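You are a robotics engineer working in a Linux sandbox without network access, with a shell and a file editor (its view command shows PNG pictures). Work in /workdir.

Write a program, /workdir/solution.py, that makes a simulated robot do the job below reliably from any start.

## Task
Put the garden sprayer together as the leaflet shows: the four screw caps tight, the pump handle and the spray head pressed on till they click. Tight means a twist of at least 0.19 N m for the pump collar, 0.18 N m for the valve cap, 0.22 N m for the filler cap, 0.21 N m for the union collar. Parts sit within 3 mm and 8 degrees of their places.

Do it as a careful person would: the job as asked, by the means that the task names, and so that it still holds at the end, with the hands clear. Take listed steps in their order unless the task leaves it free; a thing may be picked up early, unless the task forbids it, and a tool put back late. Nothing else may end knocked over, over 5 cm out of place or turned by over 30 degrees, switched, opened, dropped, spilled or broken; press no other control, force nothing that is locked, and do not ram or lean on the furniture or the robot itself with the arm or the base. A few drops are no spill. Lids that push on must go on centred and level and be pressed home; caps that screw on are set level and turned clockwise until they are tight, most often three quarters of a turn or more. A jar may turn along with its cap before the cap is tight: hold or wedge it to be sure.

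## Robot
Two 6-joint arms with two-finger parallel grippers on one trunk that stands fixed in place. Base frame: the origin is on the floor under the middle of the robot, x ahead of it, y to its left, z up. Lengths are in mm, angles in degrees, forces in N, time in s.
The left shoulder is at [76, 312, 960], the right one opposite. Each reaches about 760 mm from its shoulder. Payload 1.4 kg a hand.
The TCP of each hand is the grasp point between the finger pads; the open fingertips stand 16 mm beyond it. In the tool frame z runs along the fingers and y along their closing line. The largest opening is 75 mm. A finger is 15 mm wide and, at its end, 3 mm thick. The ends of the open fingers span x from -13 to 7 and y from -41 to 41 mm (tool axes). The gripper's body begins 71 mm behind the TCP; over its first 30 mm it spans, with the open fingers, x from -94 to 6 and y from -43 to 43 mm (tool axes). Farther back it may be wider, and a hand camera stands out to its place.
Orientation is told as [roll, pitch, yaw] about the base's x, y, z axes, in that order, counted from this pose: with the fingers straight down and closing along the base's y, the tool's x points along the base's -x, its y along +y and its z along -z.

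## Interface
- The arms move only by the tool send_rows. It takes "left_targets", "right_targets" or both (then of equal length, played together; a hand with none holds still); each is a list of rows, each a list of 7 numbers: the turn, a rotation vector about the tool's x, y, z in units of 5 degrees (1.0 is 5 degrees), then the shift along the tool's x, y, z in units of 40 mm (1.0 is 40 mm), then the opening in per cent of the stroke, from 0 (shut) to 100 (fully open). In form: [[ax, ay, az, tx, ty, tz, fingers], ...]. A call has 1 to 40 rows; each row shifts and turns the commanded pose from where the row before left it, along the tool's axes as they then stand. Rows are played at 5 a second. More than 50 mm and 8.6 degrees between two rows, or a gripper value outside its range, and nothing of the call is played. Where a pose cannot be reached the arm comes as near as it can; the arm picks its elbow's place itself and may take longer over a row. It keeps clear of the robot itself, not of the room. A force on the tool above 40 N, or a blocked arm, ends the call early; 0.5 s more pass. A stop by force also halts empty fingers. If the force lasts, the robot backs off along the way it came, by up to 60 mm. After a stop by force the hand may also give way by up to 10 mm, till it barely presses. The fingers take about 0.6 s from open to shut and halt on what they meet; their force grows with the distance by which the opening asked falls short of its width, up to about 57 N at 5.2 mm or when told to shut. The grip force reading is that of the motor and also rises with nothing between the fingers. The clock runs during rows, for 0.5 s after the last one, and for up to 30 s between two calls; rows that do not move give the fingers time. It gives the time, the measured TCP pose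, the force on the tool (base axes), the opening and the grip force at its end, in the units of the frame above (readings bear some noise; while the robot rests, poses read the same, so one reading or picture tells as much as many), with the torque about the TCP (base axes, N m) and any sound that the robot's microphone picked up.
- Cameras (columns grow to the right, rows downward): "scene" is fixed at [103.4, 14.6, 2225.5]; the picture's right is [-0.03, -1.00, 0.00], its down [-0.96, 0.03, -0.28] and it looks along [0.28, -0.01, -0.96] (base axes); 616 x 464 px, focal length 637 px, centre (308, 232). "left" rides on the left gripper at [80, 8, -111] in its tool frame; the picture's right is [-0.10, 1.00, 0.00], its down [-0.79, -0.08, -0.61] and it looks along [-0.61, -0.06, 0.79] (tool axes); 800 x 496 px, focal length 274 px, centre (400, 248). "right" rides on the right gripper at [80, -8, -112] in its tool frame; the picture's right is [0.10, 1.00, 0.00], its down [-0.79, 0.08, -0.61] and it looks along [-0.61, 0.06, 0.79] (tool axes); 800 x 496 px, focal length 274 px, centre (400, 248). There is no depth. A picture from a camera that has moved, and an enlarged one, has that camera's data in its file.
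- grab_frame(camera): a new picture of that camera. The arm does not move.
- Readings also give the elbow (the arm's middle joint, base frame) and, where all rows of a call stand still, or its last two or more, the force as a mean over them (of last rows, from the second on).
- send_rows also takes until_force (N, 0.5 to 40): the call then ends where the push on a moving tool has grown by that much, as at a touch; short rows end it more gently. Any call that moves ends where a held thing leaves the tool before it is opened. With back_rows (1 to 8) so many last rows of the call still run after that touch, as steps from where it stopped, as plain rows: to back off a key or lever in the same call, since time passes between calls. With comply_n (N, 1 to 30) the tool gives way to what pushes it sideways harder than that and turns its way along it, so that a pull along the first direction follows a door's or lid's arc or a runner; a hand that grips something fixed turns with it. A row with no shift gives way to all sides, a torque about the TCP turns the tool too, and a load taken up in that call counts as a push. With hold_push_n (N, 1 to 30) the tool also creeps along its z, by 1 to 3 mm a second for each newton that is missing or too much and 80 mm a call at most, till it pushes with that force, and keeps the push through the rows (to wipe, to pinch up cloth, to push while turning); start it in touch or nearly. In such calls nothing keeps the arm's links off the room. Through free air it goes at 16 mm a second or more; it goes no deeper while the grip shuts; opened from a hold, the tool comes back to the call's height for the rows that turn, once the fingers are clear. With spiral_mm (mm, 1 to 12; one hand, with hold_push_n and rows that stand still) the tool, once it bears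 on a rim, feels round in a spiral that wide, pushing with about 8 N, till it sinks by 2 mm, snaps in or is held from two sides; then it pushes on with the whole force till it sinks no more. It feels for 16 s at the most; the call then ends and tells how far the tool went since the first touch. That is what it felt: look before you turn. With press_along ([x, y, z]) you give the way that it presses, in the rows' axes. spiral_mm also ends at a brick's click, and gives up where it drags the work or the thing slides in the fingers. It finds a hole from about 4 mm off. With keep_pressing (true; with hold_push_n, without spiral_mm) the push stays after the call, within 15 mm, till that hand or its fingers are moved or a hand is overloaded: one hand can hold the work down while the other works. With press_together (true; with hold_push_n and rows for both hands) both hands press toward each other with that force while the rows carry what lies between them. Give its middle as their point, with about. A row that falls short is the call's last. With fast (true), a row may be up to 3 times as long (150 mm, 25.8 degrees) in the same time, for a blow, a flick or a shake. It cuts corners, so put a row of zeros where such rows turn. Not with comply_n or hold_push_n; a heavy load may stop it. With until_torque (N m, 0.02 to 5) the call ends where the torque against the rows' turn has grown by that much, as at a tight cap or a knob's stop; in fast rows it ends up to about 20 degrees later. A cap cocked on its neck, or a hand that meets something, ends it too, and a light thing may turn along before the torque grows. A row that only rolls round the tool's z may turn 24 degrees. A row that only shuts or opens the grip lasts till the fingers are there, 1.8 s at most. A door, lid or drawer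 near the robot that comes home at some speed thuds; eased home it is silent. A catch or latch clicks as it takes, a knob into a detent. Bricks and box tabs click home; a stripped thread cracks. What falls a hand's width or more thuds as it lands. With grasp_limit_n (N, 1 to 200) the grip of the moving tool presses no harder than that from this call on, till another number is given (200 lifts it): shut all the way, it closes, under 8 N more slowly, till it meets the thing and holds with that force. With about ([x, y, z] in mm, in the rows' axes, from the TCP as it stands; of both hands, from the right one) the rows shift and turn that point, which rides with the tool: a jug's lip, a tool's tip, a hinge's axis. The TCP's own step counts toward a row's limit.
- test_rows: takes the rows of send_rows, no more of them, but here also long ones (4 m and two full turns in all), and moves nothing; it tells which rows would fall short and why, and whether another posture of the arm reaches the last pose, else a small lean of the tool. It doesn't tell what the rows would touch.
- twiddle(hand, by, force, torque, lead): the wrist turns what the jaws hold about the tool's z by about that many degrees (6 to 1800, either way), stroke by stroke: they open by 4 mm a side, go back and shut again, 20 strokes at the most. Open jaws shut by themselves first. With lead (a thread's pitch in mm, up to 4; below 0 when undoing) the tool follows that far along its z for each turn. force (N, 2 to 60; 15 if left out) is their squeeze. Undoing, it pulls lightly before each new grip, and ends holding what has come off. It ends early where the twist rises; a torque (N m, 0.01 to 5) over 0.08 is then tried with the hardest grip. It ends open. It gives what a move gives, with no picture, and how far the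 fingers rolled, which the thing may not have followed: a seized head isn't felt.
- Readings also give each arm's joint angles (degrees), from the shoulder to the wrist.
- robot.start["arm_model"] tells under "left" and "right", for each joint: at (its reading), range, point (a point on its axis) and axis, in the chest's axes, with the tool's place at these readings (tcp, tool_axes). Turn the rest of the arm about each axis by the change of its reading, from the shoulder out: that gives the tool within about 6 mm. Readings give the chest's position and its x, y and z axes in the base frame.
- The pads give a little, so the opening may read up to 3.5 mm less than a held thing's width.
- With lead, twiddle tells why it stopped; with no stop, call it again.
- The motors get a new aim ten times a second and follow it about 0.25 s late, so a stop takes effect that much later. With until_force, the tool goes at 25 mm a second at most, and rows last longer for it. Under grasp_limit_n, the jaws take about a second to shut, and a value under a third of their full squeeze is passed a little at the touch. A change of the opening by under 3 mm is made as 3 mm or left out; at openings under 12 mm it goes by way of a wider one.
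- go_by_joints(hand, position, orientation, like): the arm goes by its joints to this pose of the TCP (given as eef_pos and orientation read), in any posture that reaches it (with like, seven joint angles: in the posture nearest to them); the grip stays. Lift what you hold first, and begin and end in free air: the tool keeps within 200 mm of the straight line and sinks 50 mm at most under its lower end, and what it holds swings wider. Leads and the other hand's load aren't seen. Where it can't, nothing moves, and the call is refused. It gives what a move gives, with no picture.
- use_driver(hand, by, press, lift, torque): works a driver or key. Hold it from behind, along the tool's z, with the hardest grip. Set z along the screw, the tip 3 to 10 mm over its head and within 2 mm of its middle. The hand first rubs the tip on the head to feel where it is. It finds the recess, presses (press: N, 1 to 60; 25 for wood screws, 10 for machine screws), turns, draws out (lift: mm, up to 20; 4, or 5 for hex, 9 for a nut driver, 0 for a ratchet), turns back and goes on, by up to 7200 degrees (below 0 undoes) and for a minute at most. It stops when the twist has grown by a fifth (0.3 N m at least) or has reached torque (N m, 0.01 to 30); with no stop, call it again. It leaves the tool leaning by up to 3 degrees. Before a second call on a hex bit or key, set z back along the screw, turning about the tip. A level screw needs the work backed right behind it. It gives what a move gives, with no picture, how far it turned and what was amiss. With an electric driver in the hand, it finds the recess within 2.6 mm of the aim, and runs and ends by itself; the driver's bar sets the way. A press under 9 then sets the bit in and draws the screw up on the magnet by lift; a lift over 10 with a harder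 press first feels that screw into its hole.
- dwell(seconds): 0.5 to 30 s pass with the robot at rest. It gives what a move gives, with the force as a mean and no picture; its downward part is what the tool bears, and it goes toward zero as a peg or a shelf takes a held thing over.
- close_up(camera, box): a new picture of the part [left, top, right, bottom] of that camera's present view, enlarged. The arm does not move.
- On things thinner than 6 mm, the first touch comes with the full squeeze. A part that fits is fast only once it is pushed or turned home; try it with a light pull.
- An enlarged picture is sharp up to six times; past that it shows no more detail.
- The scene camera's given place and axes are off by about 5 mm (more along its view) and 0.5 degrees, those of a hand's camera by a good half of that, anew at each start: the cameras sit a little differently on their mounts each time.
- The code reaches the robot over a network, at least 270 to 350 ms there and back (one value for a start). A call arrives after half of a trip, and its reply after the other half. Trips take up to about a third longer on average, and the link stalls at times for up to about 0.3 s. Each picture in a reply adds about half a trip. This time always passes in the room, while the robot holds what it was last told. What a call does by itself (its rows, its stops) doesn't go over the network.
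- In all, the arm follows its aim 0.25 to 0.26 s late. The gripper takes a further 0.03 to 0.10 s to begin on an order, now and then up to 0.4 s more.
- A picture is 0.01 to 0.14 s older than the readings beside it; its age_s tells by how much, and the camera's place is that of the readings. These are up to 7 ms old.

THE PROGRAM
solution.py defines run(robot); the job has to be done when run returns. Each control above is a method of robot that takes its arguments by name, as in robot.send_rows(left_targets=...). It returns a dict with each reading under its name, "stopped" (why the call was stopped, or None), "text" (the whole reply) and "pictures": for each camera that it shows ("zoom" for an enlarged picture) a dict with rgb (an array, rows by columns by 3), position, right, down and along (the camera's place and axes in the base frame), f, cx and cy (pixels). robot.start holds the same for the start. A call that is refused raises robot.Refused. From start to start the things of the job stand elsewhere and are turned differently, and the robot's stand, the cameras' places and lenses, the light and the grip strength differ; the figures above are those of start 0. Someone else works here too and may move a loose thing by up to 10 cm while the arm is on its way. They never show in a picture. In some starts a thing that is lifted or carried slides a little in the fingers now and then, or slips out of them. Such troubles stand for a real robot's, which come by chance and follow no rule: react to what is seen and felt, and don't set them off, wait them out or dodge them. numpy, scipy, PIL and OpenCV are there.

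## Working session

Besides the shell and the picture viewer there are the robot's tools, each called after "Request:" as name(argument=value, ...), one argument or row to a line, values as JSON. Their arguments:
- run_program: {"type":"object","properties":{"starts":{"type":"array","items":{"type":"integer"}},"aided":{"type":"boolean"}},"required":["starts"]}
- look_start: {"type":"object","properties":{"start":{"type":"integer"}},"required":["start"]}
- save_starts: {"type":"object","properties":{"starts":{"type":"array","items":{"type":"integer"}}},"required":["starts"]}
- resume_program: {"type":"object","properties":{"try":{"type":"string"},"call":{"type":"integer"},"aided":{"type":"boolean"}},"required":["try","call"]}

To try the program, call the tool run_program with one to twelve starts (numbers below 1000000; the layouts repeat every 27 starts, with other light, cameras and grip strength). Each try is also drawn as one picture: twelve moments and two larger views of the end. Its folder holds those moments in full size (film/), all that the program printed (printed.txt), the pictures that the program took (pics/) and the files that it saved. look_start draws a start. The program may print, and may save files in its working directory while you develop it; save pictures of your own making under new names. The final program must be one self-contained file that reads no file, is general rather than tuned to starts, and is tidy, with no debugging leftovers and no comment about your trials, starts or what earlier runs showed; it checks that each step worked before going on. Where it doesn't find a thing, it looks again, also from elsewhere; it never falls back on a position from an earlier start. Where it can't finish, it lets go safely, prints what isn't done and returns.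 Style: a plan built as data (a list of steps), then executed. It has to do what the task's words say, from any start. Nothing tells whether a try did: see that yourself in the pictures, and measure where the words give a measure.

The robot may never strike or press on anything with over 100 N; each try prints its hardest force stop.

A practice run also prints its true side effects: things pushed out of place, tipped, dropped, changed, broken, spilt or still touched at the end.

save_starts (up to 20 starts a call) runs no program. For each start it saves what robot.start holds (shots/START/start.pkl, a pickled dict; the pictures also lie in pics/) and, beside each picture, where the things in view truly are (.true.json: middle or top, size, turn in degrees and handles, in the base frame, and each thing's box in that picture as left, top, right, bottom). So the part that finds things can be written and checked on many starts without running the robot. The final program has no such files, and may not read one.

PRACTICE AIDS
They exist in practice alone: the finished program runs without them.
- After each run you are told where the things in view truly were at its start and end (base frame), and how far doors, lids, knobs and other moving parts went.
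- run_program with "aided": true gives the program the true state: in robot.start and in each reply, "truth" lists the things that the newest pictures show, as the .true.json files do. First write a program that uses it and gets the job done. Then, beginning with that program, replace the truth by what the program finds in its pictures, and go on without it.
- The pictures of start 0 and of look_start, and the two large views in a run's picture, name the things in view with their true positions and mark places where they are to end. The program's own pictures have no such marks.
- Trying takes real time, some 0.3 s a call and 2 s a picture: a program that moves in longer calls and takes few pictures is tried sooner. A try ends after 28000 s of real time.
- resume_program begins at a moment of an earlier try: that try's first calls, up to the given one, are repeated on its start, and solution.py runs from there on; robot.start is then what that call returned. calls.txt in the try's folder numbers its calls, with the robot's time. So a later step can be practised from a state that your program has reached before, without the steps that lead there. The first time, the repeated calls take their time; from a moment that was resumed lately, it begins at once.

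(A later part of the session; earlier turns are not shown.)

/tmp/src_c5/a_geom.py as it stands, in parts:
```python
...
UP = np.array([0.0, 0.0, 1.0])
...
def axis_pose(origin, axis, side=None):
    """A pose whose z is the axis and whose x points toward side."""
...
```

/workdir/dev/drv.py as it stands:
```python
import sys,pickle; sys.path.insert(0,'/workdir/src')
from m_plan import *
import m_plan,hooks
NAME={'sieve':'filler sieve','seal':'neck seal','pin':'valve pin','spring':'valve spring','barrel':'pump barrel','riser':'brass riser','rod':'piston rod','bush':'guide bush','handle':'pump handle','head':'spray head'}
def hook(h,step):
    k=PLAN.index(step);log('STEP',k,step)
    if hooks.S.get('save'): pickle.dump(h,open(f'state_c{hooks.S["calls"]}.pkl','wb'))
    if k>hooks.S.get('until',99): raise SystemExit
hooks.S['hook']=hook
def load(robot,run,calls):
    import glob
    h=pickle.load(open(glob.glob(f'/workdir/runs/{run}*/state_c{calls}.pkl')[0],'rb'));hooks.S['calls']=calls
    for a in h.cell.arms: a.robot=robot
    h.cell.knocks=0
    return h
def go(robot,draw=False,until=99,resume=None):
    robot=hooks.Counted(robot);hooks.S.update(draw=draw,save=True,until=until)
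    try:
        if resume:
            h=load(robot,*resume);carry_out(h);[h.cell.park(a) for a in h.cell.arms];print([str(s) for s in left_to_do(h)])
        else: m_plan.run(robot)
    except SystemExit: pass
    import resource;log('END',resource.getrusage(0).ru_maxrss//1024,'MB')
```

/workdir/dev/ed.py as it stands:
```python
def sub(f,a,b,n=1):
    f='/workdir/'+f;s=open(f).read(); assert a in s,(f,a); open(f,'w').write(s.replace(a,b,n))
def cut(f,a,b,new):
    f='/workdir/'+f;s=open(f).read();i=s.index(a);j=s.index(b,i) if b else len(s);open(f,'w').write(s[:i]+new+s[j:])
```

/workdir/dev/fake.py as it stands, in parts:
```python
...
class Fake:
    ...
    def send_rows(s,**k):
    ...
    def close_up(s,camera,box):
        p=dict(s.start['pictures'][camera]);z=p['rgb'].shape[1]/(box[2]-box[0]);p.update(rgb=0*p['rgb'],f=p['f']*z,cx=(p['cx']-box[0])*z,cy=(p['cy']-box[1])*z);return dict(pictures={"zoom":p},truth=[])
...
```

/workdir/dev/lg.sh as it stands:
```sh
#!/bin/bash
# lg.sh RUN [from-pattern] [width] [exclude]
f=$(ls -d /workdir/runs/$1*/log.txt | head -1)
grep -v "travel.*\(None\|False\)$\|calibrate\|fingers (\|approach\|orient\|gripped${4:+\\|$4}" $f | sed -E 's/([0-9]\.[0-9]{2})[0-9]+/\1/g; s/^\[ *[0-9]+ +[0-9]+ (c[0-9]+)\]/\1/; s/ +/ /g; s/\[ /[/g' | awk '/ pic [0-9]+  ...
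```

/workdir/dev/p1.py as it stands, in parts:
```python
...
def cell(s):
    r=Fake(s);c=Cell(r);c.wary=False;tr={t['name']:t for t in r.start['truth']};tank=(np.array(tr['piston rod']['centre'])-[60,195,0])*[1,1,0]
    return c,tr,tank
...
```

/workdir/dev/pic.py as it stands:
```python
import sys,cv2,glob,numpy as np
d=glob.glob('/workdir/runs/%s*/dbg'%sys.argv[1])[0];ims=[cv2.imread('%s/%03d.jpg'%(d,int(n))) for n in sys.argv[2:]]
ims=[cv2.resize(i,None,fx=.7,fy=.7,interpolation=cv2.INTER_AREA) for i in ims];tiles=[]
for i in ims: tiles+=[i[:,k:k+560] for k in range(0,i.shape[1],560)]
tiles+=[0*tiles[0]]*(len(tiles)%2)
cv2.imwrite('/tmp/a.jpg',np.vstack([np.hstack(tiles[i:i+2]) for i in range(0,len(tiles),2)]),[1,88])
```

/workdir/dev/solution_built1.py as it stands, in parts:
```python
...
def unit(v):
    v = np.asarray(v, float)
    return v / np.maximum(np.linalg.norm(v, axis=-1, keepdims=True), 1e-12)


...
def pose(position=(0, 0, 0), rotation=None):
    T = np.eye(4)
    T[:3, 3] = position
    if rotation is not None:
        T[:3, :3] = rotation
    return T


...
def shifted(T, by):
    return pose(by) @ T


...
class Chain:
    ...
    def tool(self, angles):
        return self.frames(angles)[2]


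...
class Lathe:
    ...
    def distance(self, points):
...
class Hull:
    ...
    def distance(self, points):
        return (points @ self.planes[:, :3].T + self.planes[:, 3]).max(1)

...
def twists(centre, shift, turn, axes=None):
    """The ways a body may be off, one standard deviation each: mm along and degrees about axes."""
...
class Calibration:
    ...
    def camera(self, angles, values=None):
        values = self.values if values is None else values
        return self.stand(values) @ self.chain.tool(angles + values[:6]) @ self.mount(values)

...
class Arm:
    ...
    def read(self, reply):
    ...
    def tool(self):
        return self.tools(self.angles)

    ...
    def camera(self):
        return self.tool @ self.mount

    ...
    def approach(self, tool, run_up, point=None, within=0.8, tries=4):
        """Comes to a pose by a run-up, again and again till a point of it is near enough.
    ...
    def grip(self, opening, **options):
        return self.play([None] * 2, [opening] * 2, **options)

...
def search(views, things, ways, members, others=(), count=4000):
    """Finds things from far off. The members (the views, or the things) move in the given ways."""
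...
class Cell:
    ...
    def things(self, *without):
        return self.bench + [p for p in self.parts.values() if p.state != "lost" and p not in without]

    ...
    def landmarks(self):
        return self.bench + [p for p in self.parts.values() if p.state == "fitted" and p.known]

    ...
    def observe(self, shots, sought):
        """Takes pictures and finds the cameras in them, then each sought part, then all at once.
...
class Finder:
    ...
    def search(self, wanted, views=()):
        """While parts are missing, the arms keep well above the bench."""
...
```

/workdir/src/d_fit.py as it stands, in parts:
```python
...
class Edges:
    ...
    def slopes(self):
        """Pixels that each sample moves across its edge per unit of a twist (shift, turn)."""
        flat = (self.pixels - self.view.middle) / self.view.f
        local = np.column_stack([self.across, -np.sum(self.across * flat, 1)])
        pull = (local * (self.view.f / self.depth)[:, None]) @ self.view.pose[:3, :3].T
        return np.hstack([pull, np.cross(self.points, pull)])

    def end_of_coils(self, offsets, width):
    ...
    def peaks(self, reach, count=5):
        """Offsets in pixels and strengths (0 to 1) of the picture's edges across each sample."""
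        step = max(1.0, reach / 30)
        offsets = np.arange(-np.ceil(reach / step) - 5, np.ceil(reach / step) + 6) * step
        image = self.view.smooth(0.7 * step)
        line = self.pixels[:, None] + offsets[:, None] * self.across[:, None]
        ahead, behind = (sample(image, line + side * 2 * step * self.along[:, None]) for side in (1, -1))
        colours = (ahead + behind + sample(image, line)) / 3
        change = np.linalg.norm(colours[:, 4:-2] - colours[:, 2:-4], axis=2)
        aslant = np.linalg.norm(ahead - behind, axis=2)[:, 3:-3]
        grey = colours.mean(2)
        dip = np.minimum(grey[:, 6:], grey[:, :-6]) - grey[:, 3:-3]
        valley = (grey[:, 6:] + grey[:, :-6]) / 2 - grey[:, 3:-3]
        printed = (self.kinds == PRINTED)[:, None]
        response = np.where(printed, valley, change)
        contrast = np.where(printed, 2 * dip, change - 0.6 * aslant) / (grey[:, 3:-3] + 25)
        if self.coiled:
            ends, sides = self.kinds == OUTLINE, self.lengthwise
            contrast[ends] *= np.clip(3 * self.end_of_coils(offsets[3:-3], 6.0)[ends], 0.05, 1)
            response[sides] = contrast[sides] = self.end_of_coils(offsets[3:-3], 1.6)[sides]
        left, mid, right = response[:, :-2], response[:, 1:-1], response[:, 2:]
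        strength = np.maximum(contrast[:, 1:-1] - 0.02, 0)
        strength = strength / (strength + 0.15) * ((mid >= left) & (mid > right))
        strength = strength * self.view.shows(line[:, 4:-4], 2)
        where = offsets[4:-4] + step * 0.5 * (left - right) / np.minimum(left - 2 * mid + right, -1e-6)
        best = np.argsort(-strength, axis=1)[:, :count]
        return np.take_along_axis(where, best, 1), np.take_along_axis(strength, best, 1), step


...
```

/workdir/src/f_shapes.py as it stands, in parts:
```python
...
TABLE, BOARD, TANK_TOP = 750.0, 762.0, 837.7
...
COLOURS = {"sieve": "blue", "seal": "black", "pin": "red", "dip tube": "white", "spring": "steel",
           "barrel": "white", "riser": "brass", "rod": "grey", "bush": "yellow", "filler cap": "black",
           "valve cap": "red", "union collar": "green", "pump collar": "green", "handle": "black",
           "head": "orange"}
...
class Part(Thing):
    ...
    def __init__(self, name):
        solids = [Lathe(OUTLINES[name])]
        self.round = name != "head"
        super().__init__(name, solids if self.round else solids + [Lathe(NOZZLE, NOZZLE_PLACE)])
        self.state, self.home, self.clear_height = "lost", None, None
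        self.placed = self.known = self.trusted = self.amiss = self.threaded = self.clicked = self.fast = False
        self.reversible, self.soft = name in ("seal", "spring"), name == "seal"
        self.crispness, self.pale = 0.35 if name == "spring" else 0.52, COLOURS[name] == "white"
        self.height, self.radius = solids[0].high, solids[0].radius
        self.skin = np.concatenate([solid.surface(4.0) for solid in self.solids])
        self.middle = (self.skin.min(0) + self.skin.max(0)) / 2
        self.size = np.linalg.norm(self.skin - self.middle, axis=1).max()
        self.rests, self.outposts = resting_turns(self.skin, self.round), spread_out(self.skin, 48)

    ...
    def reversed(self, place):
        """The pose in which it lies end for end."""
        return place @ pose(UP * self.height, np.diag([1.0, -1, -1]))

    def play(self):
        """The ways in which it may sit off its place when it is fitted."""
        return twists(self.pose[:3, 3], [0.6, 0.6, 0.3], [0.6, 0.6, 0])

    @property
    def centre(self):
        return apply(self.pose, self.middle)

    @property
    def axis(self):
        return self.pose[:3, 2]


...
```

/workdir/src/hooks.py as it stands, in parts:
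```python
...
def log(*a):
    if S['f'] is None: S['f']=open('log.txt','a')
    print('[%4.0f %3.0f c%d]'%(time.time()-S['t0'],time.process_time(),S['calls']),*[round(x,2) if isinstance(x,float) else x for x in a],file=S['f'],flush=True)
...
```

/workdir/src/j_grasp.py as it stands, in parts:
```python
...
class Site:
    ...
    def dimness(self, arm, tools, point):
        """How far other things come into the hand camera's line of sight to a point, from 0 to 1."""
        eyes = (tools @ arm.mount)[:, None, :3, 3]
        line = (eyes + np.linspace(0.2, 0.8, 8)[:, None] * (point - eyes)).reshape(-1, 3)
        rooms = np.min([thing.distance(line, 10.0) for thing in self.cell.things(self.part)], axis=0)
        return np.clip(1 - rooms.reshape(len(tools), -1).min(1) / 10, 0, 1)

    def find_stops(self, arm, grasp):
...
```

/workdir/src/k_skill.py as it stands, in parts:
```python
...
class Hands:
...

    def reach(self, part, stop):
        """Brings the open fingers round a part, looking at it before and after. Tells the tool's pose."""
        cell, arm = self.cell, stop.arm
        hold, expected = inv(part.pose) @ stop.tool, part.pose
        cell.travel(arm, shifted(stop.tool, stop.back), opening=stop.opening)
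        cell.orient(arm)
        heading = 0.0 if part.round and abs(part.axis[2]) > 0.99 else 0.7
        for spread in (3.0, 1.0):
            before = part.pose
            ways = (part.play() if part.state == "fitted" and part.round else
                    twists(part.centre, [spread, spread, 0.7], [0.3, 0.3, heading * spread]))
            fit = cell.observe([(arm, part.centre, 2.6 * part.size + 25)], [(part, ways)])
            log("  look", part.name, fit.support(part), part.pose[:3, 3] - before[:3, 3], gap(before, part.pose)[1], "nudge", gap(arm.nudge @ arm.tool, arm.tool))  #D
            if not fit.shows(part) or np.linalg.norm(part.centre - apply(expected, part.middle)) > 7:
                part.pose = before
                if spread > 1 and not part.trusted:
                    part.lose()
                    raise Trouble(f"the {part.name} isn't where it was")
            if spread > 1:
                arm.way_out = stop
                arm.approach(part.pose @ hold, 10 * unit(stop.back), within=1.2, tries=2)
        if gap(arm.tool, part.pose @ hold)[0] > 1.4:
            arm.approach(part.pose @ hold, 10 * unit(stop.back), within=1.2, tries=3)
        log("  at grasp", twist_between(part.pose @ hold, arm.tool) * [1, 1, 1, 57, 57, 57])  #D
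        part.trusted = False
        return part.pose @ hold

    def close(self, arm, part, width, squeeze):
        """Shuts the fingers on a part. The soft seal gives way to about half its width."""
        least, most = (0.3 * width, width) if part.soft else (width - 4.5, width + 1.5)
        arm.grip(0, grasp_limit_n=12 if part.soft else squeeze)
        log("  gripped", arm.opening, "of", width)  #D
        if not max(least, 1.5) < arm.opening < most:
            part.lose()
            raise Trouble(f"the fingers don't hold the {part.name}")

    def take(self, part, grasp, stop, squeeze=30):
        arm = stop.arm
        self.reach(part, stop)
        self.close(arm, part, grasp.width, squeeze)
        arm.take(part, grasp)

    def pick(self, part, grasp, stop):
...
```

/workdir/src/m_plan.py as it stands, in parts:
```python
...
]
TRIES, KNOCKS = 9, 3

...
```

```bash
cd /workdir; cat dev/tspring.py; ls -la /tmp/springs.pkl; time python dev/tspring.py 2>&1 | tail -12 | cut -c1-200; grep -n -B1 -A6 "def shows_coils" src/*.py
```

```text
import sys,pickle,cv2
sys.path.insert(0,'/workdir/src')
from m_plan import *

D=pickle.load(open('/tmp/springs.pkl','rb'));part=Part('spring');rng=np.random.default_rng(0)
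def one(views,P,tool,things,scale=1.5):
    part.pose=P;pads=apply(tool,[0,0,8]);ways=twists(pads,np.array([1.5,.4,1.5])*scale,np.array([1.2,3,1.2])*scale,tool)
    settle_part(views,part,ways,things)
    return Fit(views,[part],[([part],ways)],(1.2,.8),things)
tiles=[];tot=[[],[]];MODE=[0]
for name,views,P,tool,things,side in D:
    s=name
    for on in (1,):
        MODE[0]=1;rng=np.random.default_rng(0);res=[]
        for k in range(4):
            pads=apply(tool,[0,0,8]);w=twists(pads,[1.5,.3,1.5],[1,3,1],tool)
            f=one(views,twisted(P,w@rng.normal(size=6)*(k>0)),tool,things);res.append([*part.pose[:3,3]-P[:3,3],*np.degrees(swing(part.axis,UP))[:2],f.shows(part),*[f.support(part,v)[0] for v in views]])
            if k==0 and on:
                for g in f.groups:
                    v=g.view;c,d=v.project(apply(P,UP*10));r=20*v.f/d
                    im=cv2.getRectSubPix(v.rgb,(int(2*r),int(2*r)),tuple(map(float,c)));im=cv2.resize((255*(im/255.)**.75).astype('u1'),(150,150),interpolation=cv2.INTER_AREA)[...,::-1].copy()
                    for p,h in zip((g.pixels-c)*75/r+75,g.hits): cv2.circle(im,tuple(map(int,p)),1,(0,255,0) if h else (255,0,255),-1)
                    tiles.append(im)
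        r=np.array(res,float);sd=r[:,:5].std(0);tot[on].append([np.hypot(*sd[:2]),sd[2],np.hypot(*sd[3:5]),r[:,5].mean()])
        s+=' | %s sd %.1f %.1f %.1f ok %.2f sup %s'%(np.median(r[:,:3],0).round(1),*tot[on][-1],np.median(r[:,6:],0))
    if len(sys.argv)>1: print(s)
    for v in views: v.forget()
print(np.mean(tot[1],0),np.median(tot[1],0))
tiles=[t for i,t in enumerate(tiles) if i//2%2==0];tiles+=[0*tiles[0]]*(-len(tiles)%8)
cv2.imwrite('/tmp/a.jpg',np.vstack([np.hstack(tiles[i:i+8]) for i in range(0,len(tiles),8)]),[1,92])
-rw-r--r-- 1 agent agent 121172142 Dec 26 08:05 /tmp/springs.pkl
[0.55 0.25 1.87 0.95] [0.19 0.1  1.08 1.  ]
src/c_solids.py-187-
src/c_solids.py:188:    def shows_coils(self, view):
src/c_solids.py-189-        """Whether it is a spring, seen from near enough and far enough aside to tell its coils apart."""
src/c_solids.py-190-        return self.name == "spring" and np.linalg.norm(np.diff(view.project(apply(self.pose, [0 * UP, UP]))[0], axis=0)) > 2
src/c_solids.py-191-
src/c_solids.py-192-    def hides(self, eye, points):
src/c_solids.py-193-        back = inv(self.pose)
src/c_solids.py-194-        eye, points = apply(back, eye), apply(back, points)
real	1m22.302s
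user	1m19.739s
sys	0m1.193s
```

```bash
cd /workdir/dev; cp -r ../src /tmp/src_v038; python - <<'E'
from ed import sub
sub('src/d_fit.py','''        """Pixels that each sample moves across its edge per unit of a twist (shift, turn)."""
''','''        """Pixels that each sample moves across its edge per unit of a twist (shift, turn).

        The outline of coils is too vague to tell their distance by its size.
        """
''')
sub('src/d_fit.py','''        return np.hstack([pull, np.cross(self.points, pull)])
''','''        if self.coiled:
            sight = unit(self.points.mean(0) - self.view.eye)
            pull -= np.outer(pull @ sight, sight)
        return np.hstack([pull, np.cross(self.points, pull)])
''')
E
cd ..; python dev/tspring.py 2>&1 | tail -1
```

```text
[0.55 0.26 1.9  0.95] [0.2  0.13 1.25 1.  ]
```

```bash
cd /workdir/dev; python - <<'E'
from ed import sub
sub('src/k_skill.py','''        heading = 0.0 if part.round and abs(part.axis[2]) > 0.99 else 0.7
        for spread in (3.0, 1.0):
            before = part.pose
            ways = (part.play() if part.state == "fitted" and part.round else
                    twists(part.centre, [spread, spread, 0.7], [0.3, 0.3, heading * spread]))
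            fit = cell.observe([(arm, part.centre, 2.6 * part.size + 25)], [(part, ways)])
''','''        for spread in (3.0, 1.0):
            before = part.pose
            fit = cell.observe([(arm, part.centre, 2.6 * part.size + 25)], [(part, self.strays(arm, part, spread))])
''')
sub('src/k_skill.py','''    def reach(self, part, stop):
''','''    def strays(self, arm, part, spread):
        """The ways in which an arm's camera may find a resting part off its place: the spring only across its sight."""
        if part.state == "fitted" and part.round:
            return part.play()
        heading = 0.0 if part.round and abs(part.axis[2]) > 0.99 else 0.7 * spread
        sight = axis_pose(part.centre, part.centre - arm.camera[:3, 3])
        shifts, axes = ([spread, spread, 0], sight) if part.name == "spring" else ([spread, spread, 0.7], None)
        return np.hstack([twists(part.centre, shifts, 0, axes), twists(part.centre, 0, [0.3, 0.3, heading])])

    def reach(self, part, stop):
''')
sub('src/k_skill.py','''        arm.grip(0, grasp_limit_n=12 if part.soft else squeeze)
''','''        arm.grip(0, grasp_limit_n=12 if part.soft else squeeze)
        log("  gripped first", arm.opening)  #D
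        if part.soft and arm.opening > 0.7 * width:
            arm.grip(0, grasp_limit_n=18)
''')
sub('src/j_grasp.py','''        """How far other things come into the hand camera's line of sight to a point, from 0 to 1."""
        eyes = (tools @ arm.mount)[:, None, :3, 3]
        line = (eyes + np.linspace(0.2, 0.8, 8)[:, None] * (point - eyes)).reshape(-1, 3)
        rooms = np.min([thing.distance(line, 10.0) for thing in self.cell.things(self.part)], axis=0)
        return np.clip(1 - rooms.reshape(len(tools), -1).min(1) / 10, 0, 1)
''','''        """How far other things come into the hand camera's line of sight to a point, or it faces away from the tank."""
        eyes = (tools @ arm.mount)[:, :3, 3]
        line = (eyes + np.linspace(0.2, 0.8, 8)[:, None, None] * (point - eyes)).reshape(-1, 3)
        rooms = np.min([thing.distance(line, 10.0) for thing in self.cell.things(self.part)], axis=0)
        facing = np.sum(unit(point - eyes) * unit(UP * TANK_TOP - eyes), 1)
        return np.clip(1 - rooms.reshape(-1, len(tools)).min(0) / 10, 0, 1) + np.clip(0.6 - facing, 0, 0.5)
''')
sub('src/f_shapes.py','''        self.crispness, self.pale = 0.35 if name == "spring" else 0.52, COLOURS[name] == "white"
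''','''        self.pale = COLOURS[name] == "white"
''')
sub('src/f_shapes.py','''    @property
    def centre(self):''','''    @property
    def crispness(self):
        """The share of its outline that a picture of it bears out at the least."""
        return 0.35 if self.name == "spring" else 0.42 if self.soft and self.state == "held" else 0.52

    @property
    def centre(self):''')
E
cd ..; sed -n 12,18p src/a_geom.py; sed -n 63,73p src/a_geom.py; grep -n "crispness" src/*.py | cut -c1-160; ls runs/038_start178/state_c2*.pkl runs/038_start182/state_c19*.pkl runs/038_start187/state_c1*.pkl
```

```text
def unit(v):
    v = np.asarray(v, float)
    return v / np.maximum(np.linalg.norm(v, axis=-1, keepdims=True), 1e-12)




def axis_pose(origin, axis, side=None):
    """A pose whose z is the axis and whose x points toward side."""
    z = unit(axis)
    if side is None:
        side = np.array([1.0, 0, 0]) if abs(z[0]) < 0.9 else np.array([0, 1.0, 0])
    y = unit(np.cross(z, side))
    return pose(origin, np.column_stack([np.cross(y, z), y, z]))


src/d_fit.py:265:        return self.support(part)[1] >= 20 and all(share >= part.crispness or count < 25 for share, count in shares)
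src/f_shapes.py:170:    def crispness(self):
src/i_find.py:198:        evidence = sum(np.sum((g.hits - part.crispness + 0.1) * g.telling * g.depth / g.view.f) for g in fit.groups)
src/i_find.py:202:        return Finding(part, part.pose, evidence * colour ** 2, fit.support()[0] - part.crispness, colour, parallax)
runs/038_start178/state_c233.pkl
runs/038_start178/state_c245.pkl
runs/038_start178/state_c279.pkl
runs/038_start182/state_c196.pkl
runs/038_start187/state_c1048.pkl
runs/038_start187/state_c106.pkl
runs/038_start187/state_c1089.pkl
runs/038_start187/state_c1118.pkl
runs/038_start187/state_c118.pkl
runs/038_start187/state_c149.pkl
runs/038_start187/state_c182.pkl
```

```bash
cd /workdir/dev; python - <<'E'
from ed import sub
sub('src/j_grasp.py','unit(UP * TANK_TOP - eyes)','unit([100, 0, TANK_TOP] - eyes)')
sub('src/j_grasp.py','or it faces away from the tank."""','or it faces away from the landmarks."""')
E
cd ..; grep -h "^ *233\b" runs/038_start178/calls.txt | cut -c1-60; grep -h "^ *196\b" runs/038_start182/calls.txt | cut -c1-60;  grep -h "^ *106\b" runs/038_start187/calls.txt | cut -c1-60; head -3 runs/038_start187/calls.txt | cut -c1-100
```

```text
233 537.0 s close_up
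196 439.1 s close_up
106 256.0 s close_up
1 8.8 s go_by_joints
2 11.2 s send_rows
3 12.3 s go_by_joints
```

```bash
cd /workdir; cat > solution.py <<'E'
import sys; sys.path.insert(0,'/workdir/dev')
from drv import go
J={537:(('038_start178',233),4),439:(('038_start182',196),4),256:(('038_start187',106),1)}
def run(robot):
    r,u=J[min(J,key=lambda t:abs(t-robot.start['time_s']))]
    go(robot,draw=True,resume=r,until=u)
E
```

```text
(no output)
```

Request:
resume_program(
  try="038_start187",
  call=106,
)

```text
start 187: the program ran to its end; ended at 803 s after 265 calls; force stops 0; side effects: none; picture: runs/040_start187/film.png
truly, at the start (base frame, mm): neck seal middle [408.0, -62.0, 768.0], turned -143.0 degrees; pump barrel middle [686.0, 133.0, 808.0], turned 2.0 degrees; piston rod middle [610.0, 62.0, 832.0], turned -90.0 degrees; guide bush middle [543.0, 83.0, 770.0], turned -93.0 degrees; valve pin middle [572.0, 171.0, 786.0], turned 25.0 degrees; valve spring middle [354.0, -12.0, 772.0], turned 93.0 degrees; filler sieve middle [459.0, -275.0, 783.0], turned 54.0 degrees; dip tube middle [610.0, -323.0, 811.0], turned -90.0 degrees; brass riser middle [342.0, -231.0, 793.0], turned 78.0 degrees; pump collar middle [371.0, 158.0, 783.0], turned -80.0 degrees; pump handle middle [517.0, 169.0, 777.0], turned -156.0 degrees; valve cap middle [454.0, 122.0, 775.0], turned 105.0 degrees; filler cap middle [369.0, -166.0, 774.0], turned -46.0 degrees; union collar middle [441.0, -408.0, 778.0], turned -72.0 degrees; spray head middle [534.0, -421.0, 773.0], turned -68.0 degrees; sprayer tank middle [550.0, -133.0, 809.0], turned -90.0 degrees
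truly, at the end (base frame, mm): neck seal middle [412.0, -68.0, 768.0], turned -159.0 degrees; pump barrel middle [686.0, 133.0, 808.0], turned 2.0 degrees; piston rod middle [610.0, 62.0, 832.0], turned -90.0 degrees; guide bush middle [543.0, 83.0, 770.0], turned -93.0 degrees; valve pin middle [572.0, 171.0, 786.0], turned 25.0 degrees; valve spring middle [354.0, -12.0, 772.0], turned 93.0 degrees; filler sieve middle [521.0, -56.0, 840.0], turned 76.0 degrees; dip tube middle [610.0, -323.0, 811.0], turned -90.0 degrees; brass riser middle [342.0, -231.0, 793.0], turned 78.0 degrees; pump collar middle [371.0, 158.0, 783.0], turned -80.0 degrees; pump handle middle [517.0, 169.0, 777.0], turned -156.0 degrees; valve cap middle [454.0, 122.0, 775.0], turned 105.0 degrees; filler cap middle [369.0, -166.0, 774.0], turned -46.0 degrees; union collar middle [441.0, -408.0, 778.0], turned -73.0 degrees; spray head middle [534.0, -421.0, 773.0], turned -68.0 degrees; sprayer tank middle [550.0, -133.0, 809.0], turned -90.0 degrees
fit the seal: the seal has slipped out of the fingers
fit the seal: the seal has slipped out of the fingers
fit the seal: the seal has slipped out of the fingers
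fit the seal: the seal has slipped out of the fingers
fit the seal: the seal has slipped out of the fingers
fit the seal: the seal has slipped out of the fingers
fit the seal: the seal has slipped out of the fingers
fit the seal: the seal has slipped out of the fingers
fit the seal: the seal has slipped out of the fingers
['fit the seal', 'fit the pin', 'fit the dip tube', 'fit the spring', 'fit the barrel', 'fit the riser', 'fit the rod', 'fit the bush', 'fit the filler cap', 'screw the filler cap tight', 'fit the valve cap', 'screw the valve cap tight', 'fit the union collar', 'screw the union collar tight', 'fit the pump collar', 'screw the pump collar tight', 'fit the head', 'press the head on', 'fit the handle', 'press the handle on']
```

Request:
resume_program(
  try="038_start178",
  call=233,
)

```text
start 178: the program ran to its end; ended at 608 s after 39 calls; force stops 0; side effects: none; picture: runs/041_start178/film.png
truly, at the start (base frame, mm): neck seal middle [336.0, 146.0, 768.0], turned 125.0 degrees; pump barrel middle [614.0, 283.0, 808.0], turned 82.0 degrees; piston rod middle [610.0, 162.0, 832.0], turned -90.0 degrees; guide bush middle [548.0, 120.0, 770.0], turned 104.0 degrees; valve pin middle [355.0, 251.0, 786.0], turned -129.0 degrees; valve spring middle [472.0, 142.0, 772.0], turned -83.0 degrees; filler sieve middle [422.0, -201.0, 783.0], turned 148.0 degrees; dip tube middle [610.0, -223.0, 811.0], turned -90.0 degrees; brass riser middle [491.0, -343.0, 793.0], turned 29.0 degrees; pump collar middle [536.0, 243.0, 783.0], turned -110.0 degrees; pump handle middle [451.0, 270.0, 777.0], turned -129.0 degrees; valve cap middle [453.0, 103.0, 775.0], turned -173.0 degrees; filler cap middle [570.0, -274.0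, 774.0], turned -94.0 degrees; union collar middle [432.0, -326.0, 778.0], turned -3.0 degrees; spray head middle [424.0, -19.0, 773.0], turned -79.0 degrees; sprayer tank middle [550.0, -33.0, 809.0], turned -90.0 degrees
truly, at the end (base frame, mm): neck seal middle [551.0, -32.0, 858.0], turned 92.0 degrees; pump barrel middle [614.0, 283.0, 808.0], turned 82.0 degrees; piston rod middle [610.0, 162.0, 832.0], turned -90.0 degrees; guide bush middle [548.0, 120.0, 770.0], turned 104.0 degrees; valve pin middle [593.0, 44.0, 864.0], turned -163.0 degrees; valve spring middle [593.0, 45.0, 856.0], turned -92.0 degrees; filler sieve middle [521.0, 44.0, 840.0], turned 166.0 degrees; dip tube middle [551.0, -108.0, 818.0], turned -82.0 degrees; brass riser middle [491.0, -343.0, 793.0], turned 29.0 degrees; pump collar middle [536.0, 243.0, 783.0], turned -110.0 degrees; pump handle middle [451.0, 270.0, 777.0], turned -129.0 degrees; valve cap middle [453.0, 103.0, 775.0], turned -173.0 degrees; filler cap middle [570.0, -274.0, 774.0], turned -94.0 degrees; union collar middle [432.0, -326.0, 778.0], turned -3.0 degrees; spray head middle [424.0, -19.0, 773.0], turned -79.0 degrees; sprayer tank middle [550.0, -32.0, 809.0], turned -90.0 degrees
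```

Request:
resume_program(
  try="038_start182",
  call=196,
)

```text
start 182: the program ran to its end; ended at 507 s after 34 calls; force stops 0; side effects: none; picture: runs/042_start182/film.png
truly, at the start (base frame, mm): neck seal middle [586.0, 244.0, 765.0], turned -52.0 degrees; pump barrel middle [657.0, 202.0, 808.0], turned -107.0 degrees; piston rod middle [560.0, 112.0, 832.0], turned -90.0 degrees; guide bush middle [496.0, 71.0, 770.0], turned 112.0 degrees; valve pin middle [435.0, 97.0, 786.0], turned 88.0 degrees; valve spring middle [300.0, 169.0, 772.0], turned 50.0 degrees; filler sieve middle [388.0, -123.0, 783.0], turned -39.0 degrees; dip tube middle [560.0, -273.0, 811.0], turned -90.0 degrees; brass riser middle [360.0, -301.0, 793.0], turned -108.0 degrees; pump collar middle [484.0, 222.0, 783.0], turned 151.0 degrees; pump handle middle [370.0, 205.0, 777.0], turned 75.0 degrees; valve cap middle [304.0, 89.0, 775.0], turned -78.0 degrees; filler cap middle [305.0, -190.0, 774.0], turned 153.0 degrees; union collar middle [464.0, -257.0, 778.0], turned 21.0 degrees; spray head middle [480.0, -369.0, 773.0], turned 1.0 degrees; sprayer tank middle [500.0, -83.0, 809.0], turned -90.0 degrees
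truly, at the end (base frame, mm): neck seal middle [500.0, -83.0, 858.0], turned -149.0 degrees; pump barrel middle [657.0, 202.0, 808.0], turned -107.0 degrees; piston rod middle [560.0, 112.0, 832.0], turned -90.0 degrees; guide bush middle [496.0, 71.0, 770.0], turned 112.0 degrees; valve pin middle [542.0, -7.0, 864.0], turned 82.0 degrees; valve spring middle [542.0, -7.0, 856.0], turned 99.0 degrees; filler sieve middle [471.0, -7.0, 840.0], turned -36.0 degrees; dip tube middle [501.0, -159.0, 818.0], turned -70.0 degrees; brass riser middle [360.0, -301.0, 793.0], turned -108.0 degrees; pump collar middle [484.0, 222.0, 783.0], turned 151.0 degrees; pump handle middle [370.0, 205.0, 777.0], turned 75.0 degrees; valve cap middle [304.0, 89.0, 775.0], turned -78.0 degrees; filler cap middle [305.0, -190.0, 774.0], turned 153.0 degrees; union collar middle [464.0, -257.0, 778.0], turned 21.0 degrees; spray head middle [480.0, -369.0, 773.0], turned 1.0 degrees; sprayer tank middle [500.0, -83.0, 809.0], turned -90.0 degrees
```

```bash
cd /workdir; grep "seal right\|seal left\|gripped\|TEXT\|at grasp\|look seal" runs/040_start187/log.txt | sed -E 's/([0-9]\.[0-9]{2})[0-9]+/\1/g; s/^\[ *[0-9]+ +[0-9]+ (c[0-9]+)\]/\1/; s/ +/ /g' | cut -c1-130 | head -50; grep -h "look spring\|gripped \|spring \(left\|right\)" runs/04[12]*/log.txt | cut -c1-150; grep -n "pic" runs/040_start187/log.txt | head -4; python dev/pic.py 040_start187 2 3; sed -n 78,86p src/f_shapes.py
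```

```text
c106 seal right (1.0, 20.3, 42, 15.5, 8, 5.5) 0.82 28 [ 25.75 29.59 108.3 10.17 32.04 -38.6 ]
c110 look seal (0.96, 144) [-0.77 -0.77 0.47] 0.57 nudge (0.67, 0.51)
c113 look seal (0.95, 123) [-0.18 -0.65 -0.11] 0.42 nudge (1.95, 0.70)
c113 at grasp [ 1.3 0.23 0.32 0.52 -0.21 -0.2 ]
c114 gripped first 37.4
c115 gripped 37.1 of 40.6
c116 TEXT stopped in row 4 (right hand): the held thing left the tool; the commanded pose is now the measured one
c136 seal right (1.0, 20.3, 35, 15.5, 8, 5.0) 0.77 28 [ 28.34 29.74 104.89 16.13 23.94 -34.49]
c140 look seal (0.90, 121) [ 0.26 -0.51 -0.47] 0.04 nudge (1.50, 0.45)
c142 look seal (0.97, 123) [-0.28 0.21 0.41] 0.42 nudge (1.52, 0.55)
c143 at grasp [-0.13 -0.42 0.29 0.1 0.13 -0.17]
c144 gripped first 39.7
c145 gripped 39.7 of 40.6
c146 TEXT stopped in row 4 (right hand): the held thing left the tool; the commanded pose is now the measured one
c167 seal right (1.0, 20.3, 35, 15.5, 8, 5.0) 0.73 28 [ 28.87 29.25 105.96 14.28 21.88 -31.05]
c171 look seal (0.97, 120) [ 0.42 -0.93 0.27] 0.47 nudge (1.47, 0.45)
c174 look seal (0.91, 123) [-0.3 0.27 0.01] 0.42 nudge (1.20, 0.42)
c175 at grasp [ 0.6 -0.77 -0.99 -0.02 0.19 0.05]
c176 gripped first 39.4
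c177 gripped 39.4 of 40.6
c178 TEXT stopped in row 5 (right hand): the held thing left the tool; the commanded pose is now the measured one
c199 seal right (1.0, 20.3, 35, 15.5, 8, 5.0) 0.68 28 [ 29.24 28.67 107.36 11.86 19.53 -25.59]
c203 look seal (0.97, 121) [ 0.6 -0.09 -0.15] 0.19 nudge (1.21, 0.34)
c205 look seal (0.93, 124) [-0.31 -0.02 0.17] 0.31 nudge (1.66, 0.30)
c206 at grasp [-0.34 -0.01 0.31 0.03 0.11 -0.09]
c207 gripped first 39.7
c208 gripped 39.7 of 40.6
c209 TEXT stopped in row 5 (right hand): the held thing left the tool; the commanded pose is now the measured one
c233 seal right (1.0, 20.3, 35, 15.5, 8, 5.0) 0.67 28 [ 29.48 28.24 108.29 10.82 18.79 -24.78]
c237 look seal (0.96, 121) [ 0.64 0.01 -0.45] 0.31 nudge (1.22, 0.26)
c240 look seal (0.95, 124) [-0.26 -0.15 0.17] 0.35 nudge (1.54, 0.26)
c241 at grasp [-0.03 -0.78 -0.1 0.06 0.07 -0.1 ]
c242 gripped first 39.7
c243 gripped 39.7 of 40.6
c244 TEXT stopped in row 5 (right hand): the held thing left the tool; the commanded pose is now the measured one
c264 seal right (1.0, 20.3, 35, 15.5, 8, 5.0) 0.71 28 [ 28.94 28.9 106.7 13.16 21.12 -28.57]
c268 look seal (0.97, 121) [ 0.4 -0.16 -0.2 ] 0.28 nudge (1.04, 0.38)
c271 look seal (0.95, 123) [-0.02 0.23 -0.05] 0.39 nudge (1.41, 0.28)
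c272 at grasp [-0.01 0.29 0.16 -0.04 0.16 0.03]
c273 gripped first 39.7
c274 gripped 39.7 of 40.6
c275 TEXT stopped in row 4 (right hand): the held thing left the tool; the commanded pose is now the measured one
c296 seal right (1.0, 20.3, 35, 15.5, 8, 5.0) 0.71 28 [ 29.94 28.39 108.14 10.31 17.11 -22.42]
c300 look seal (0.97, 120) [ 0.49 -0.27 0.08] 0.45 nudge (1.28, 0.39)
c302 look seal (0.93, 147) [-0.23 0.22 0.21] 0.57 nudge (1.04, 0.28)
c302 at grasp [-0.21 0.86 0.91 0.01 0.24 -0.02]
c303 gripped first 39.4
c304 gripped 39.4 of 40.6
c305 TEXT stopped in row 4 (right hand): the held thing left the tool; the commanded pose is now the measured one
c326 seal right (1.0, 20.3, 35, 15.5, 8, 5.0) 0.7 28 [ 29.08 29.08 106.42 13.46 20.55 -28.76]
[ 263   2 c233] spring left (1.0, 6.2, 50, 19.7, 8, 9.0) 0.51 28 [-20.79  29.54 118.83 -18.56  -0.04   1.03]
[ 269   3 c237]   look spring (0.8888888888888888, 108) [ 0.01 -0.14  0.28] 0.36 nudge (0.7362892521230894, 0.11134644578441572)
[ 272   3 c240]   look spring (0.8522727272727273, 88) [-0.41 -0.51 -0.57] 0.41 nudge (2.2042605050780453, 0.11228129850036951)
[ 274   3 c241]   gripped first 11.2
[ 274   3 c241]   gripped 11.2 of 12.4
[ 216   5 c196] spring left (1.0, 6.2, 50, 19.7, 8, 9.0) 0.79 28 [ -5.96  13.18 138.09   9.54 -48.96  70.1 ]
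[ 222   5 c200]   look spring (0.8372093023255814, 86) [ 0.15  0.08 -0.14] 0.06 nudge (1.5080125911258013, 0.3440813488080281)
[ 224   6 c203]   look spring (0.6931818181818182, 88) [-0.35 -0.16  0.26] 0.34 nudge (2.507971724404957, 0.4805027826577062)
[ 226   6 c205]   gripped first 11.7
[ 226   6 c205]   gripped 11.7 of 12.4
6:[ 100   2 c109]   pic 1 
7:[ 101   3 c110]   pic 2 
11:[ 104   3 c113]   pic 3 
19:[ 111   3 c118]   pic 4 
            (hole, height), (hole, height - 4), (inner, height - 4)]


OUTLINES = {
    "sieve": [(0, 0), (11.1, 0), (13.1, 2), (13.1, 34.3), (17.1, 34.3), (17.1, 43), (10.2, 43), (10.2, 4), (0, 4)],
    "seal": [(16.9, 0), (20.3, 0), (20.3, 12), (16.9, 12)],
    "pin": [(0, 0), (7.5, 0), (7.5, 6), (3, 6), (3, 47.1), (2.1, 48), (0, 48)],
    "dip tube": [(0, 0), (4, 0), (5, 1), (5, 86.2), (11, 86.2), (11, 99), (7.6, 99), (6.4, 97.8), (6.4, 88), (0, 88)],
    "spring": [(4.3, 0), (6.2, 0), (6.2, 19.7), (4.3, 19.7)],
```

View /tmp/a.jpg

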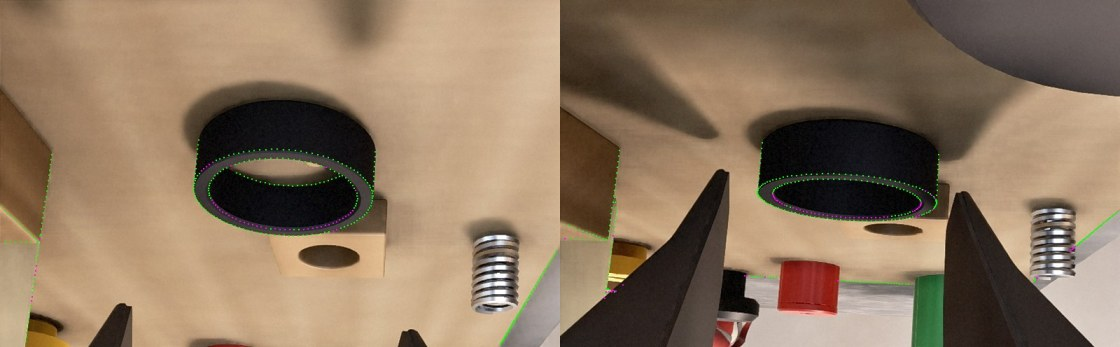

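```bash
cd /workdir/dev; python - <<'E'
from ed import sub
sub('src/k_skill.py','''        log("  gripped first", arm.opening)  #D
        if part.soft and arm.opening > 0.7 * width:
            arm.grip(0, grasp_limit_n=18)
''','')
sub('src/k_skill.py','''        self.close(arm, part, grasp.width, squeeze)
        arm.take(part, grasp)
''','''        for _ in range(3 * part.soft):
            arm.grip(0, grasp_limit_n=12)
            log("  gripped first", arm.opening, arm.tool[:3, 3] - part.pose[:3, 3], arm.force)  #D
            if arm.opening < 0.6 * grasp.width:
                break
            arm.grip(stop.opening)
            arm.approach(shifted(arm.tool, -1.3 * UP), 6 * UP, tries=1)
        self.close(arm, part, grasp.width, squeeze)
        arm.take(part, grasp)
''')
sub('src/m_plan.py','TRIES, KNOCKS = 9, 3','TRIES, KNOCKS = 2, 3')
E
```

```text
(no output)
```

Request:
resume_program(
  try="038_start187",
  call=106,
)

```text
start 187: the program ran to its end; ended at 384 s after 62 calls; force stops 0; side effects: none; picture: runs/043_start187/film.png
truly, at the start (base frame, mm): neck seal middle [408.0, -62.0, 768.0], turned -143.0 degrees; pump barrel middle [686.0, 133.0, 808.0], turned 2.0 degrees; piston rod middle [610.0, 62.0, 832.0], turned -90.0 degrees; guide bush middle [543.0, 83.0, 770.0], turned -93.0 degrees; valve pin middle [572.0, 171.0, 786.0], turned 25.0 degrees; valve spring middle [354.0, -12.0, 772.0], turned 93.0 degrees; filler sieve middle [459.0, -275.0, 783.0], turned 54.0 degrees; dip tube middle [610.0, -323.0, 811.0], turned -90.0 degrees; brass riser middle [342.0, -231.0, 793.0], turned 78.0 degrees; pump collar middle [371.0, 158.0, 783.0], turned -80.0 degrees; pump handle middle [517.0, 169.0,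 777.0], turned -156.0 degrees; valve cap middle [454.0, 122.0, 775.0], turned 105.0 degrees; filler cap middle [369.0, -166.0, 774.0], turned -46.0 degrees; union collar middle [441.0, -408.0, 778.0], turned -72.0 degrees; spray head middle [534.0, -421.0, 773.0], turned -68.0 degrees; sprayer tank middle [550.0, -133.0, 809.0], turned -90.0 degrees
truly, at the end (base frame, mm): neck seal middle [410.0, -64.0, 768.0], turned -146.0 degrees; pump barrel middle [686.0, 133.0, 808.0], turned 2.0 degrees; piston rod middle [610.0, 62.0, 832.0], turned -90.0 degrees; guide bush middle [543.0, 83.0, 770.0], turned -93.0 degrees; valve pin middle [572.0, 171.0, 786.0], turned 25.0 degrees; valve spring middle [354.0, -12.0, 772.0], turned 93.0 degrees; filler sieve middle [521.0, -56.0, 840.0], turned 76.0 degrees; dip tube middle [610.0, -323.0, 811.0], turned -90.0 degrees; brass riser middle [342.0, -231.0, 793.0], turned 78.0 degrees; pump collar middle [371.0, 158.0, 783.0], turned -80.0 degrees; pump handle middle [517.0, 169.0, 777.0], turned -156.0 degrees; valve cap middle [454.0, 122.0, 775.0], turned 105.0 degrees; filler cap middle [369.0, -166.0, 774.0], turned -46.0 degrees; union collar middle [441.0, -408.0, 778.0], turned -73.0 degrees; spray head middle [534.0, -421.0, 773.0], turned -68.0 degrees; sprayer tank middle [550.0, -133.0, 809.0], turned -90.0 degrees
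fit the seal: the seal has slipped out of the fingers
fit the seal: the seal has slipped out of the fingers
['fit the seal', 'fit the pin', 'fit the dip tube', 'fit the spring', 'fit the barrel', 'fit the riser', 'fit the rod', 'fit the bush', 'fit the filler cap', 'screw the filler cap tight', 'fit the valve cap', 'screw the valve cap tight', 'fit the union collar', 'screw the union collar tight', 'fit the pump collar', 'screw the pump collar tight', 'fit the head', 'press the head on', 'fit the handle', 'press the handle on']
```

```bash
cd /workdir; sed -i 's/TRIES, KNOCKS = 2, 3/TRIES, KNOCKS = 9, 3/' src/m_plan.py; dev/lg.sh 043_start187 . 170 | head -30;  grep gripped runs/043*/log.txt
```

```text
c106 STEP 1 fit the seal
c106 seal right (1.0, 20.3, 42, 15.5, 8, 5.5) 0.82 28 [25.75 29.59 108.3 10.17 32.04 -38.6 ]
c110 look seal (0.97, 147) [-0.85 -0.99 0.38] 0.55 nudge (0.85, 0.53) #2
c112 look seal (0.95, 123) [-0.14 -0.41 -0.02] 0.38 nudge (1.67, 0.61) #3
c114 at grasp [0.2 -0.26 -0.44 0.24 -0.14 -0.06]
c125 TEXT stopped in row 5 (right hand): the held thing left the tool; the commanded pose is now the measured one
c126 TROUBLE fit the seal : the seal has slipped out of the fingers
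c128 STEP 1 fit the seal #5
c130 inspect seal [-141. 69. 772.61]
c136 finding seal [-139.16 74.47 796.1 ] 8.56 [-1.44 -0.28 0.21 75.46] True #7
c136 sweep [-213. -18. 762.] 0.60
c139 sweep [-36. 42. 837.2] 0.52 #8
c142 sweep [-195. -27. 762.] 0.16 #9
c145 finding seal [-141.74 69.36 768.05] 179.77 [41.39 0.37 0.75 72.06] True #10
c145 seal right (1.0, 20.3, 35, 15.5, 8, 5.0) 0.7 28 [29.16 28.84 106.91 12.71 20.52 -28.21]
c149 look seal (0.95, 120) [0.16 -0.38 -0.09] 0.23 nudge (1.28, 0.41) #12
c152 look seal (0.95, 124) [-0.06 0.03 -0.11] 0.41 nudge (1.79, 0.47) #13
c152 at grasp [0.82 -0.54 0.73 -0.44 -0.46 -0.2 ]
c163 TEXT stopped in row 5 (right hand): the held thing left the tool; the commanded pose is now the measured one
c164 TROUBLE fit the seal : the seal has slipped out of the fingers
c168 END 152 MB #15
[  16   3 c115]   gripped first 35.1 [-0.41 -5.1  21.09] [-1.1 -0.1  1.8]
[  19   3 c118]   gripped first 40.0 [ 1.06 -4.27 19.99] [-0.4 -1.3  1.1]
[  21   3 c121]   gripped first 40.0 [ 1.1  -4.24 18.43] [-0.8 -0.9  0.9]
[  23   3 c124]   gripped 40.0 of 40.6
[  60  10 c153]   gripped first 39.7 [ 0.01 -3.66 23.06] [-0.3 -1.7  2. ]
[  62  10 c156]   gripped first 40.0 [ 0.38 -3.47 20.91] [ 0.  -0.1  0.4]
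[  66  10 c159]   gripped first 40.0 [ 0.14 -3.61 18.3 ] [-1.8 -0.8  1. ]
[  71  10 c162]   gripped 40.0 of 40.6
```

```bash
cd /workdir; cat > solution.py <<'E'
import cv2,numpy as np
def run(robot):
    def rows(r,**k):
        a=robot.send_rows(right_targets=r,**k);print(r[0],len(r),k,'->',a['right_gripper_width'],a['right_finger_force'],a['right_eef_pos'],a['right_contact_force'],a['stopped'],a['time_s']);return a
    ims=[]
    def pic():
        p=robot.close_up(camera='right',box=[300,190,500,314])['pictures']['zoom']['rgb'];ims.append(cv2.resize((255*(p/255.)**.6).astype('u1'),(560,347))[...,::-1])
    pic()
    for i in range(2): rows([[0,0,0,0,0,0,0]]*4,grasp_limit_n=12)
    pic()
    up=np.array([-np.sin(np.radians(42)),0,-np.cos(np.radians(42))])/40
    for i in range(6):
        rows([[0,0,0,*(up*3).round(4).tolist(),0]]+[[0]*7]*2)
        if i in(1,5): pic()
    cv2.imwrite('exp.jpg',np.vstack([np.hstack(ims[:2]),np.hstack(ims[2:])]))
E
sed -n 112,127p runs/043_start187/calls.txt | cut -c1-150
```

```text
112 272.5 s close_up
113 274.9 s send_rows
114 276.9 s send_rows
115 279.8 s send_rows
116 281.2 s send_rows
117 282.8 s send_rows
118 284.8 s send_rows
119 286.2 s send_rows
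120 287.9 s send_rows
121 289.9 s send_rows
122 291.3 s send_rows
123 293.0 s send_rows
124 295.0 s send_rows
125 296.7 s send_rows
126 298.5 s dwell
127 298.8 s grab_frame
```

Request:
resume_program(
  try="043_start187",
  call=123,
)

```text
start 187: the program ran to its end; ended at 309 s after 12 calls; force stops 0; side effects: none; picture: runs/044_start187/film.png
truly, at the start (base frame, mm): neck seal middle [408.0, -62.0, 768.0], turned -143.0 degrees; pump barrel middle [686.0, 133.0, 808.0], turned 2.0 degrees; piston rod middle [610.0, 62.0, 832.0], turned -90.0 degrees; guide bush middle [543.0, 83.0, 770.0], turned -93.0 degrees; valve pin middle [572.0, 171.0, 786.0], turned 25.0 degrees; valve spring middle [354.0, -12.0, 772.0], turned 93.0 degrees; filler sieve middle [459.0, -275.0, 783.0], turned 54.0 degrees; dip tube middle [610.0, -323.0, 811.0], turned -90.0 degrees; brass riser middle [342.0, -231.0, 793.0], turned 78.0 degrees; pump collar middle [371.0, 158.0, 783.0], turned -80.0 degrees; pump handle middle [517.0, 169.0, 777.0], turned -156.0 degrees; valve cap middle [454.0, 122.0, 775.0], turned 105.0 degrees; filler cap middle [369.0, -166.0, 774.0], turned -46.0 degrees; union collar middle [441.0, -408.0, 778.0], turned -72.0 degrees; spray head middle [534.0, -421.0, 773.0], turned -68.0 degrees; sprayer tank middle [550.0, -133.0, 809.0], turned -90.0 degrees
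truly, at the end (base frame, mm): neck seal middle [410.0, -64.0, 768.0], turned -144.0 degrees; pump barrel middle [686.0, 133.0, 808.0], turned 2.0 degrees; piston rod middle [610.0, 62.0, 832.0], turned -90.0 degrees; guide bush middle [543.0, 83.0, 770.0], turned -93.0 degrees; valve pin middle [572.0, 171.0, 786.0], turned 25.0 degrees; valve spring middle [354.0, -12.0, 772.0], turned 93.0 degrees; filler sieve middle [521.0, -56.0, 840.0], turned 76.0 degrees; dip tube middle [610.0, -323.0, 811.0], turned -90.0 degrees; pump collar middle [371.0, 158.0, 783.0], turned -80.0 degrees; pump handle middle [517.0, 169.0, 777.0], turned -156.0 degrees; valve cap middle [454.0, 122.0, 775.0], turned 105.0 degrees; filler cap middle [369.0, -166.0, 774.0], turned -46.0 degrees; union collar middle [441.0, -408.0, 778.0], turned -73.0 degrees; spray head middle [534.0, -421.0, 773.0], turned -68.0 degrees; sprayer tank middle [550.0, -133.0, 809.0], turned -90.0 degrees; garden sprayer board middle [595.0, -133.0, 773.0], turned -90.0 degrees
[0, 0, 0, 0, 0, 0, 0] 4 {'grasp_limit_n': 12} -> 40.0 8.6 [403.8, -63.2, 784.7] [-0.5, -0.2, 1.0] None 295.9
[0, 0, 0, 0, 0, 0, 0] 4 {'grasp_limit_n': 12} -> 40.0 8.7 [403.8, -63.2, 784.7] [-0.1, -0.4, 0.9] None 297.5
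[0, 0, 0, -0.0502, 0.0, -0.0557, 0] 3 {} -> 40.0 8.9 [404.3, -63.6, 785.5] [-1.1, -0.1, -1.5] None 299.4
[0, 0, 0, -0.0502, 0.0, -0.0557, 0] 3 {} -> 40.0 9.0 [404.1, -63.6, 787.4] [0.0, -0.5, -1.4] None 300.9
[0, 0, 0, -0.0502, 0.0, -0.0557, 0] 3 {} -> 37.1 8.1 [404.2, -63.3, 790.7] [-0.9, 0.2, -2.0] None 303.4
[0, 0, 0, -0.0502, 0.0, -0.0557, 0] 3 {} -> 38.3 19.9 [404.5, -63.3, 794.6] [0.5, 1.6, -2.3] None 305.3
[0, 0, 0, -0.0502, 0.0, -0.0557, 0] 3 {} -> 24.1 0.0 [404.9, -63.6, 797.4] [1.4, 1.1, -2.1] stopped in row 3 (right hand): the held thing left the tool; the commanded pose is now the measured one 306.9
[0, 0, 0, -0.0502, 0.0, -0.0557, 0] 3 {} -> 0.3 0.1 [405.0, -63.8, 798.3] [0.4, 0.5, -1.5] None 308.4
```

View /workdir/runs/044_start187/exp.jpg

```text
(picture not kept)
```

```bash
cd /workdir; ls shots | tr '\n' ' '; cat > /tmp/sq.py <<'E'
import sys,re,glob,json,pickle,numpy as np
sys.path.insert(0,'/workdir/src')
from m_plan import *
T={}
for d in glob.glob('shots/*'):
    for f in glob.glob(d+'/**/*scene*.true.json',recursive=True):
        j=json.load(open(f));j=j if isinstance(j,list) else j.get('things',j)
        for t in j:
            if 'seal' in t['name'] and 'neck' in t['name']: T.setdefault(int(d[6:])%27,[]).append(t)
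print(list(T.values())[0][0])
h=pickle.load(open('runs/038_start187/state_c106.pkl','rb'))
out=[]
for f in sorted(glob.glob('runs/0[34][0-9]_*/log.txt')):
    s=int(re.search(r'start(\d+)',f)[1]);L=open(f).read()
    m=re.search(r'\] seal (left|right) \((.*?)\) \S+ \d+ \[(.*?)\].*?gripped (?:first )?([\d.]+)',L,re.S)
    if not m or s%27 not in T: continue
    arm=h.cell.arms[m[1]=='right'];y=arm.chain.tool(np.array([[float(x) for x in m[3].split()]]))[0][:3,1]
    t=T[s%27][0];turn=[v for k,v in t.items() if 'turn' in k][0]
    out.append((round((np.degrees(np.arctan2(y[1],y[0]))-turn)%180),f[5:17],m[1],m[2][11:15],m[4]))
for o in sorted(out): print(*o,end=' | ')
E
python /tmp/sq.py
```

```text
0 1 10 11 12 13 14 15 16 17 18 19 2 20 21 22 23 24 25 26 27 28 29 3 30 31 32 33 4 5 6 7 8 9 {'name': 'neck seal', 'centre': [365.0, 197.0, 768.0], 'size': [41.0, 41.0, 12.0], 'yaw': -90.0, 'tilt': 0, 'foot_top_z': [762.0, 774.0], 'box': [273, 230, 290, 243]}Traceback (most recent call last):
  File "/tmp/sq.py", line 18, in <module>
    t=T[s%27][0];turn=[v for k,v in t.items() if 'turn' in k][0]
                      ~~~~~~~~~~~~~~~~~~~~~~~~~~~~~~~~~~~~~~~^^^
IndexError: list index out of range
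```

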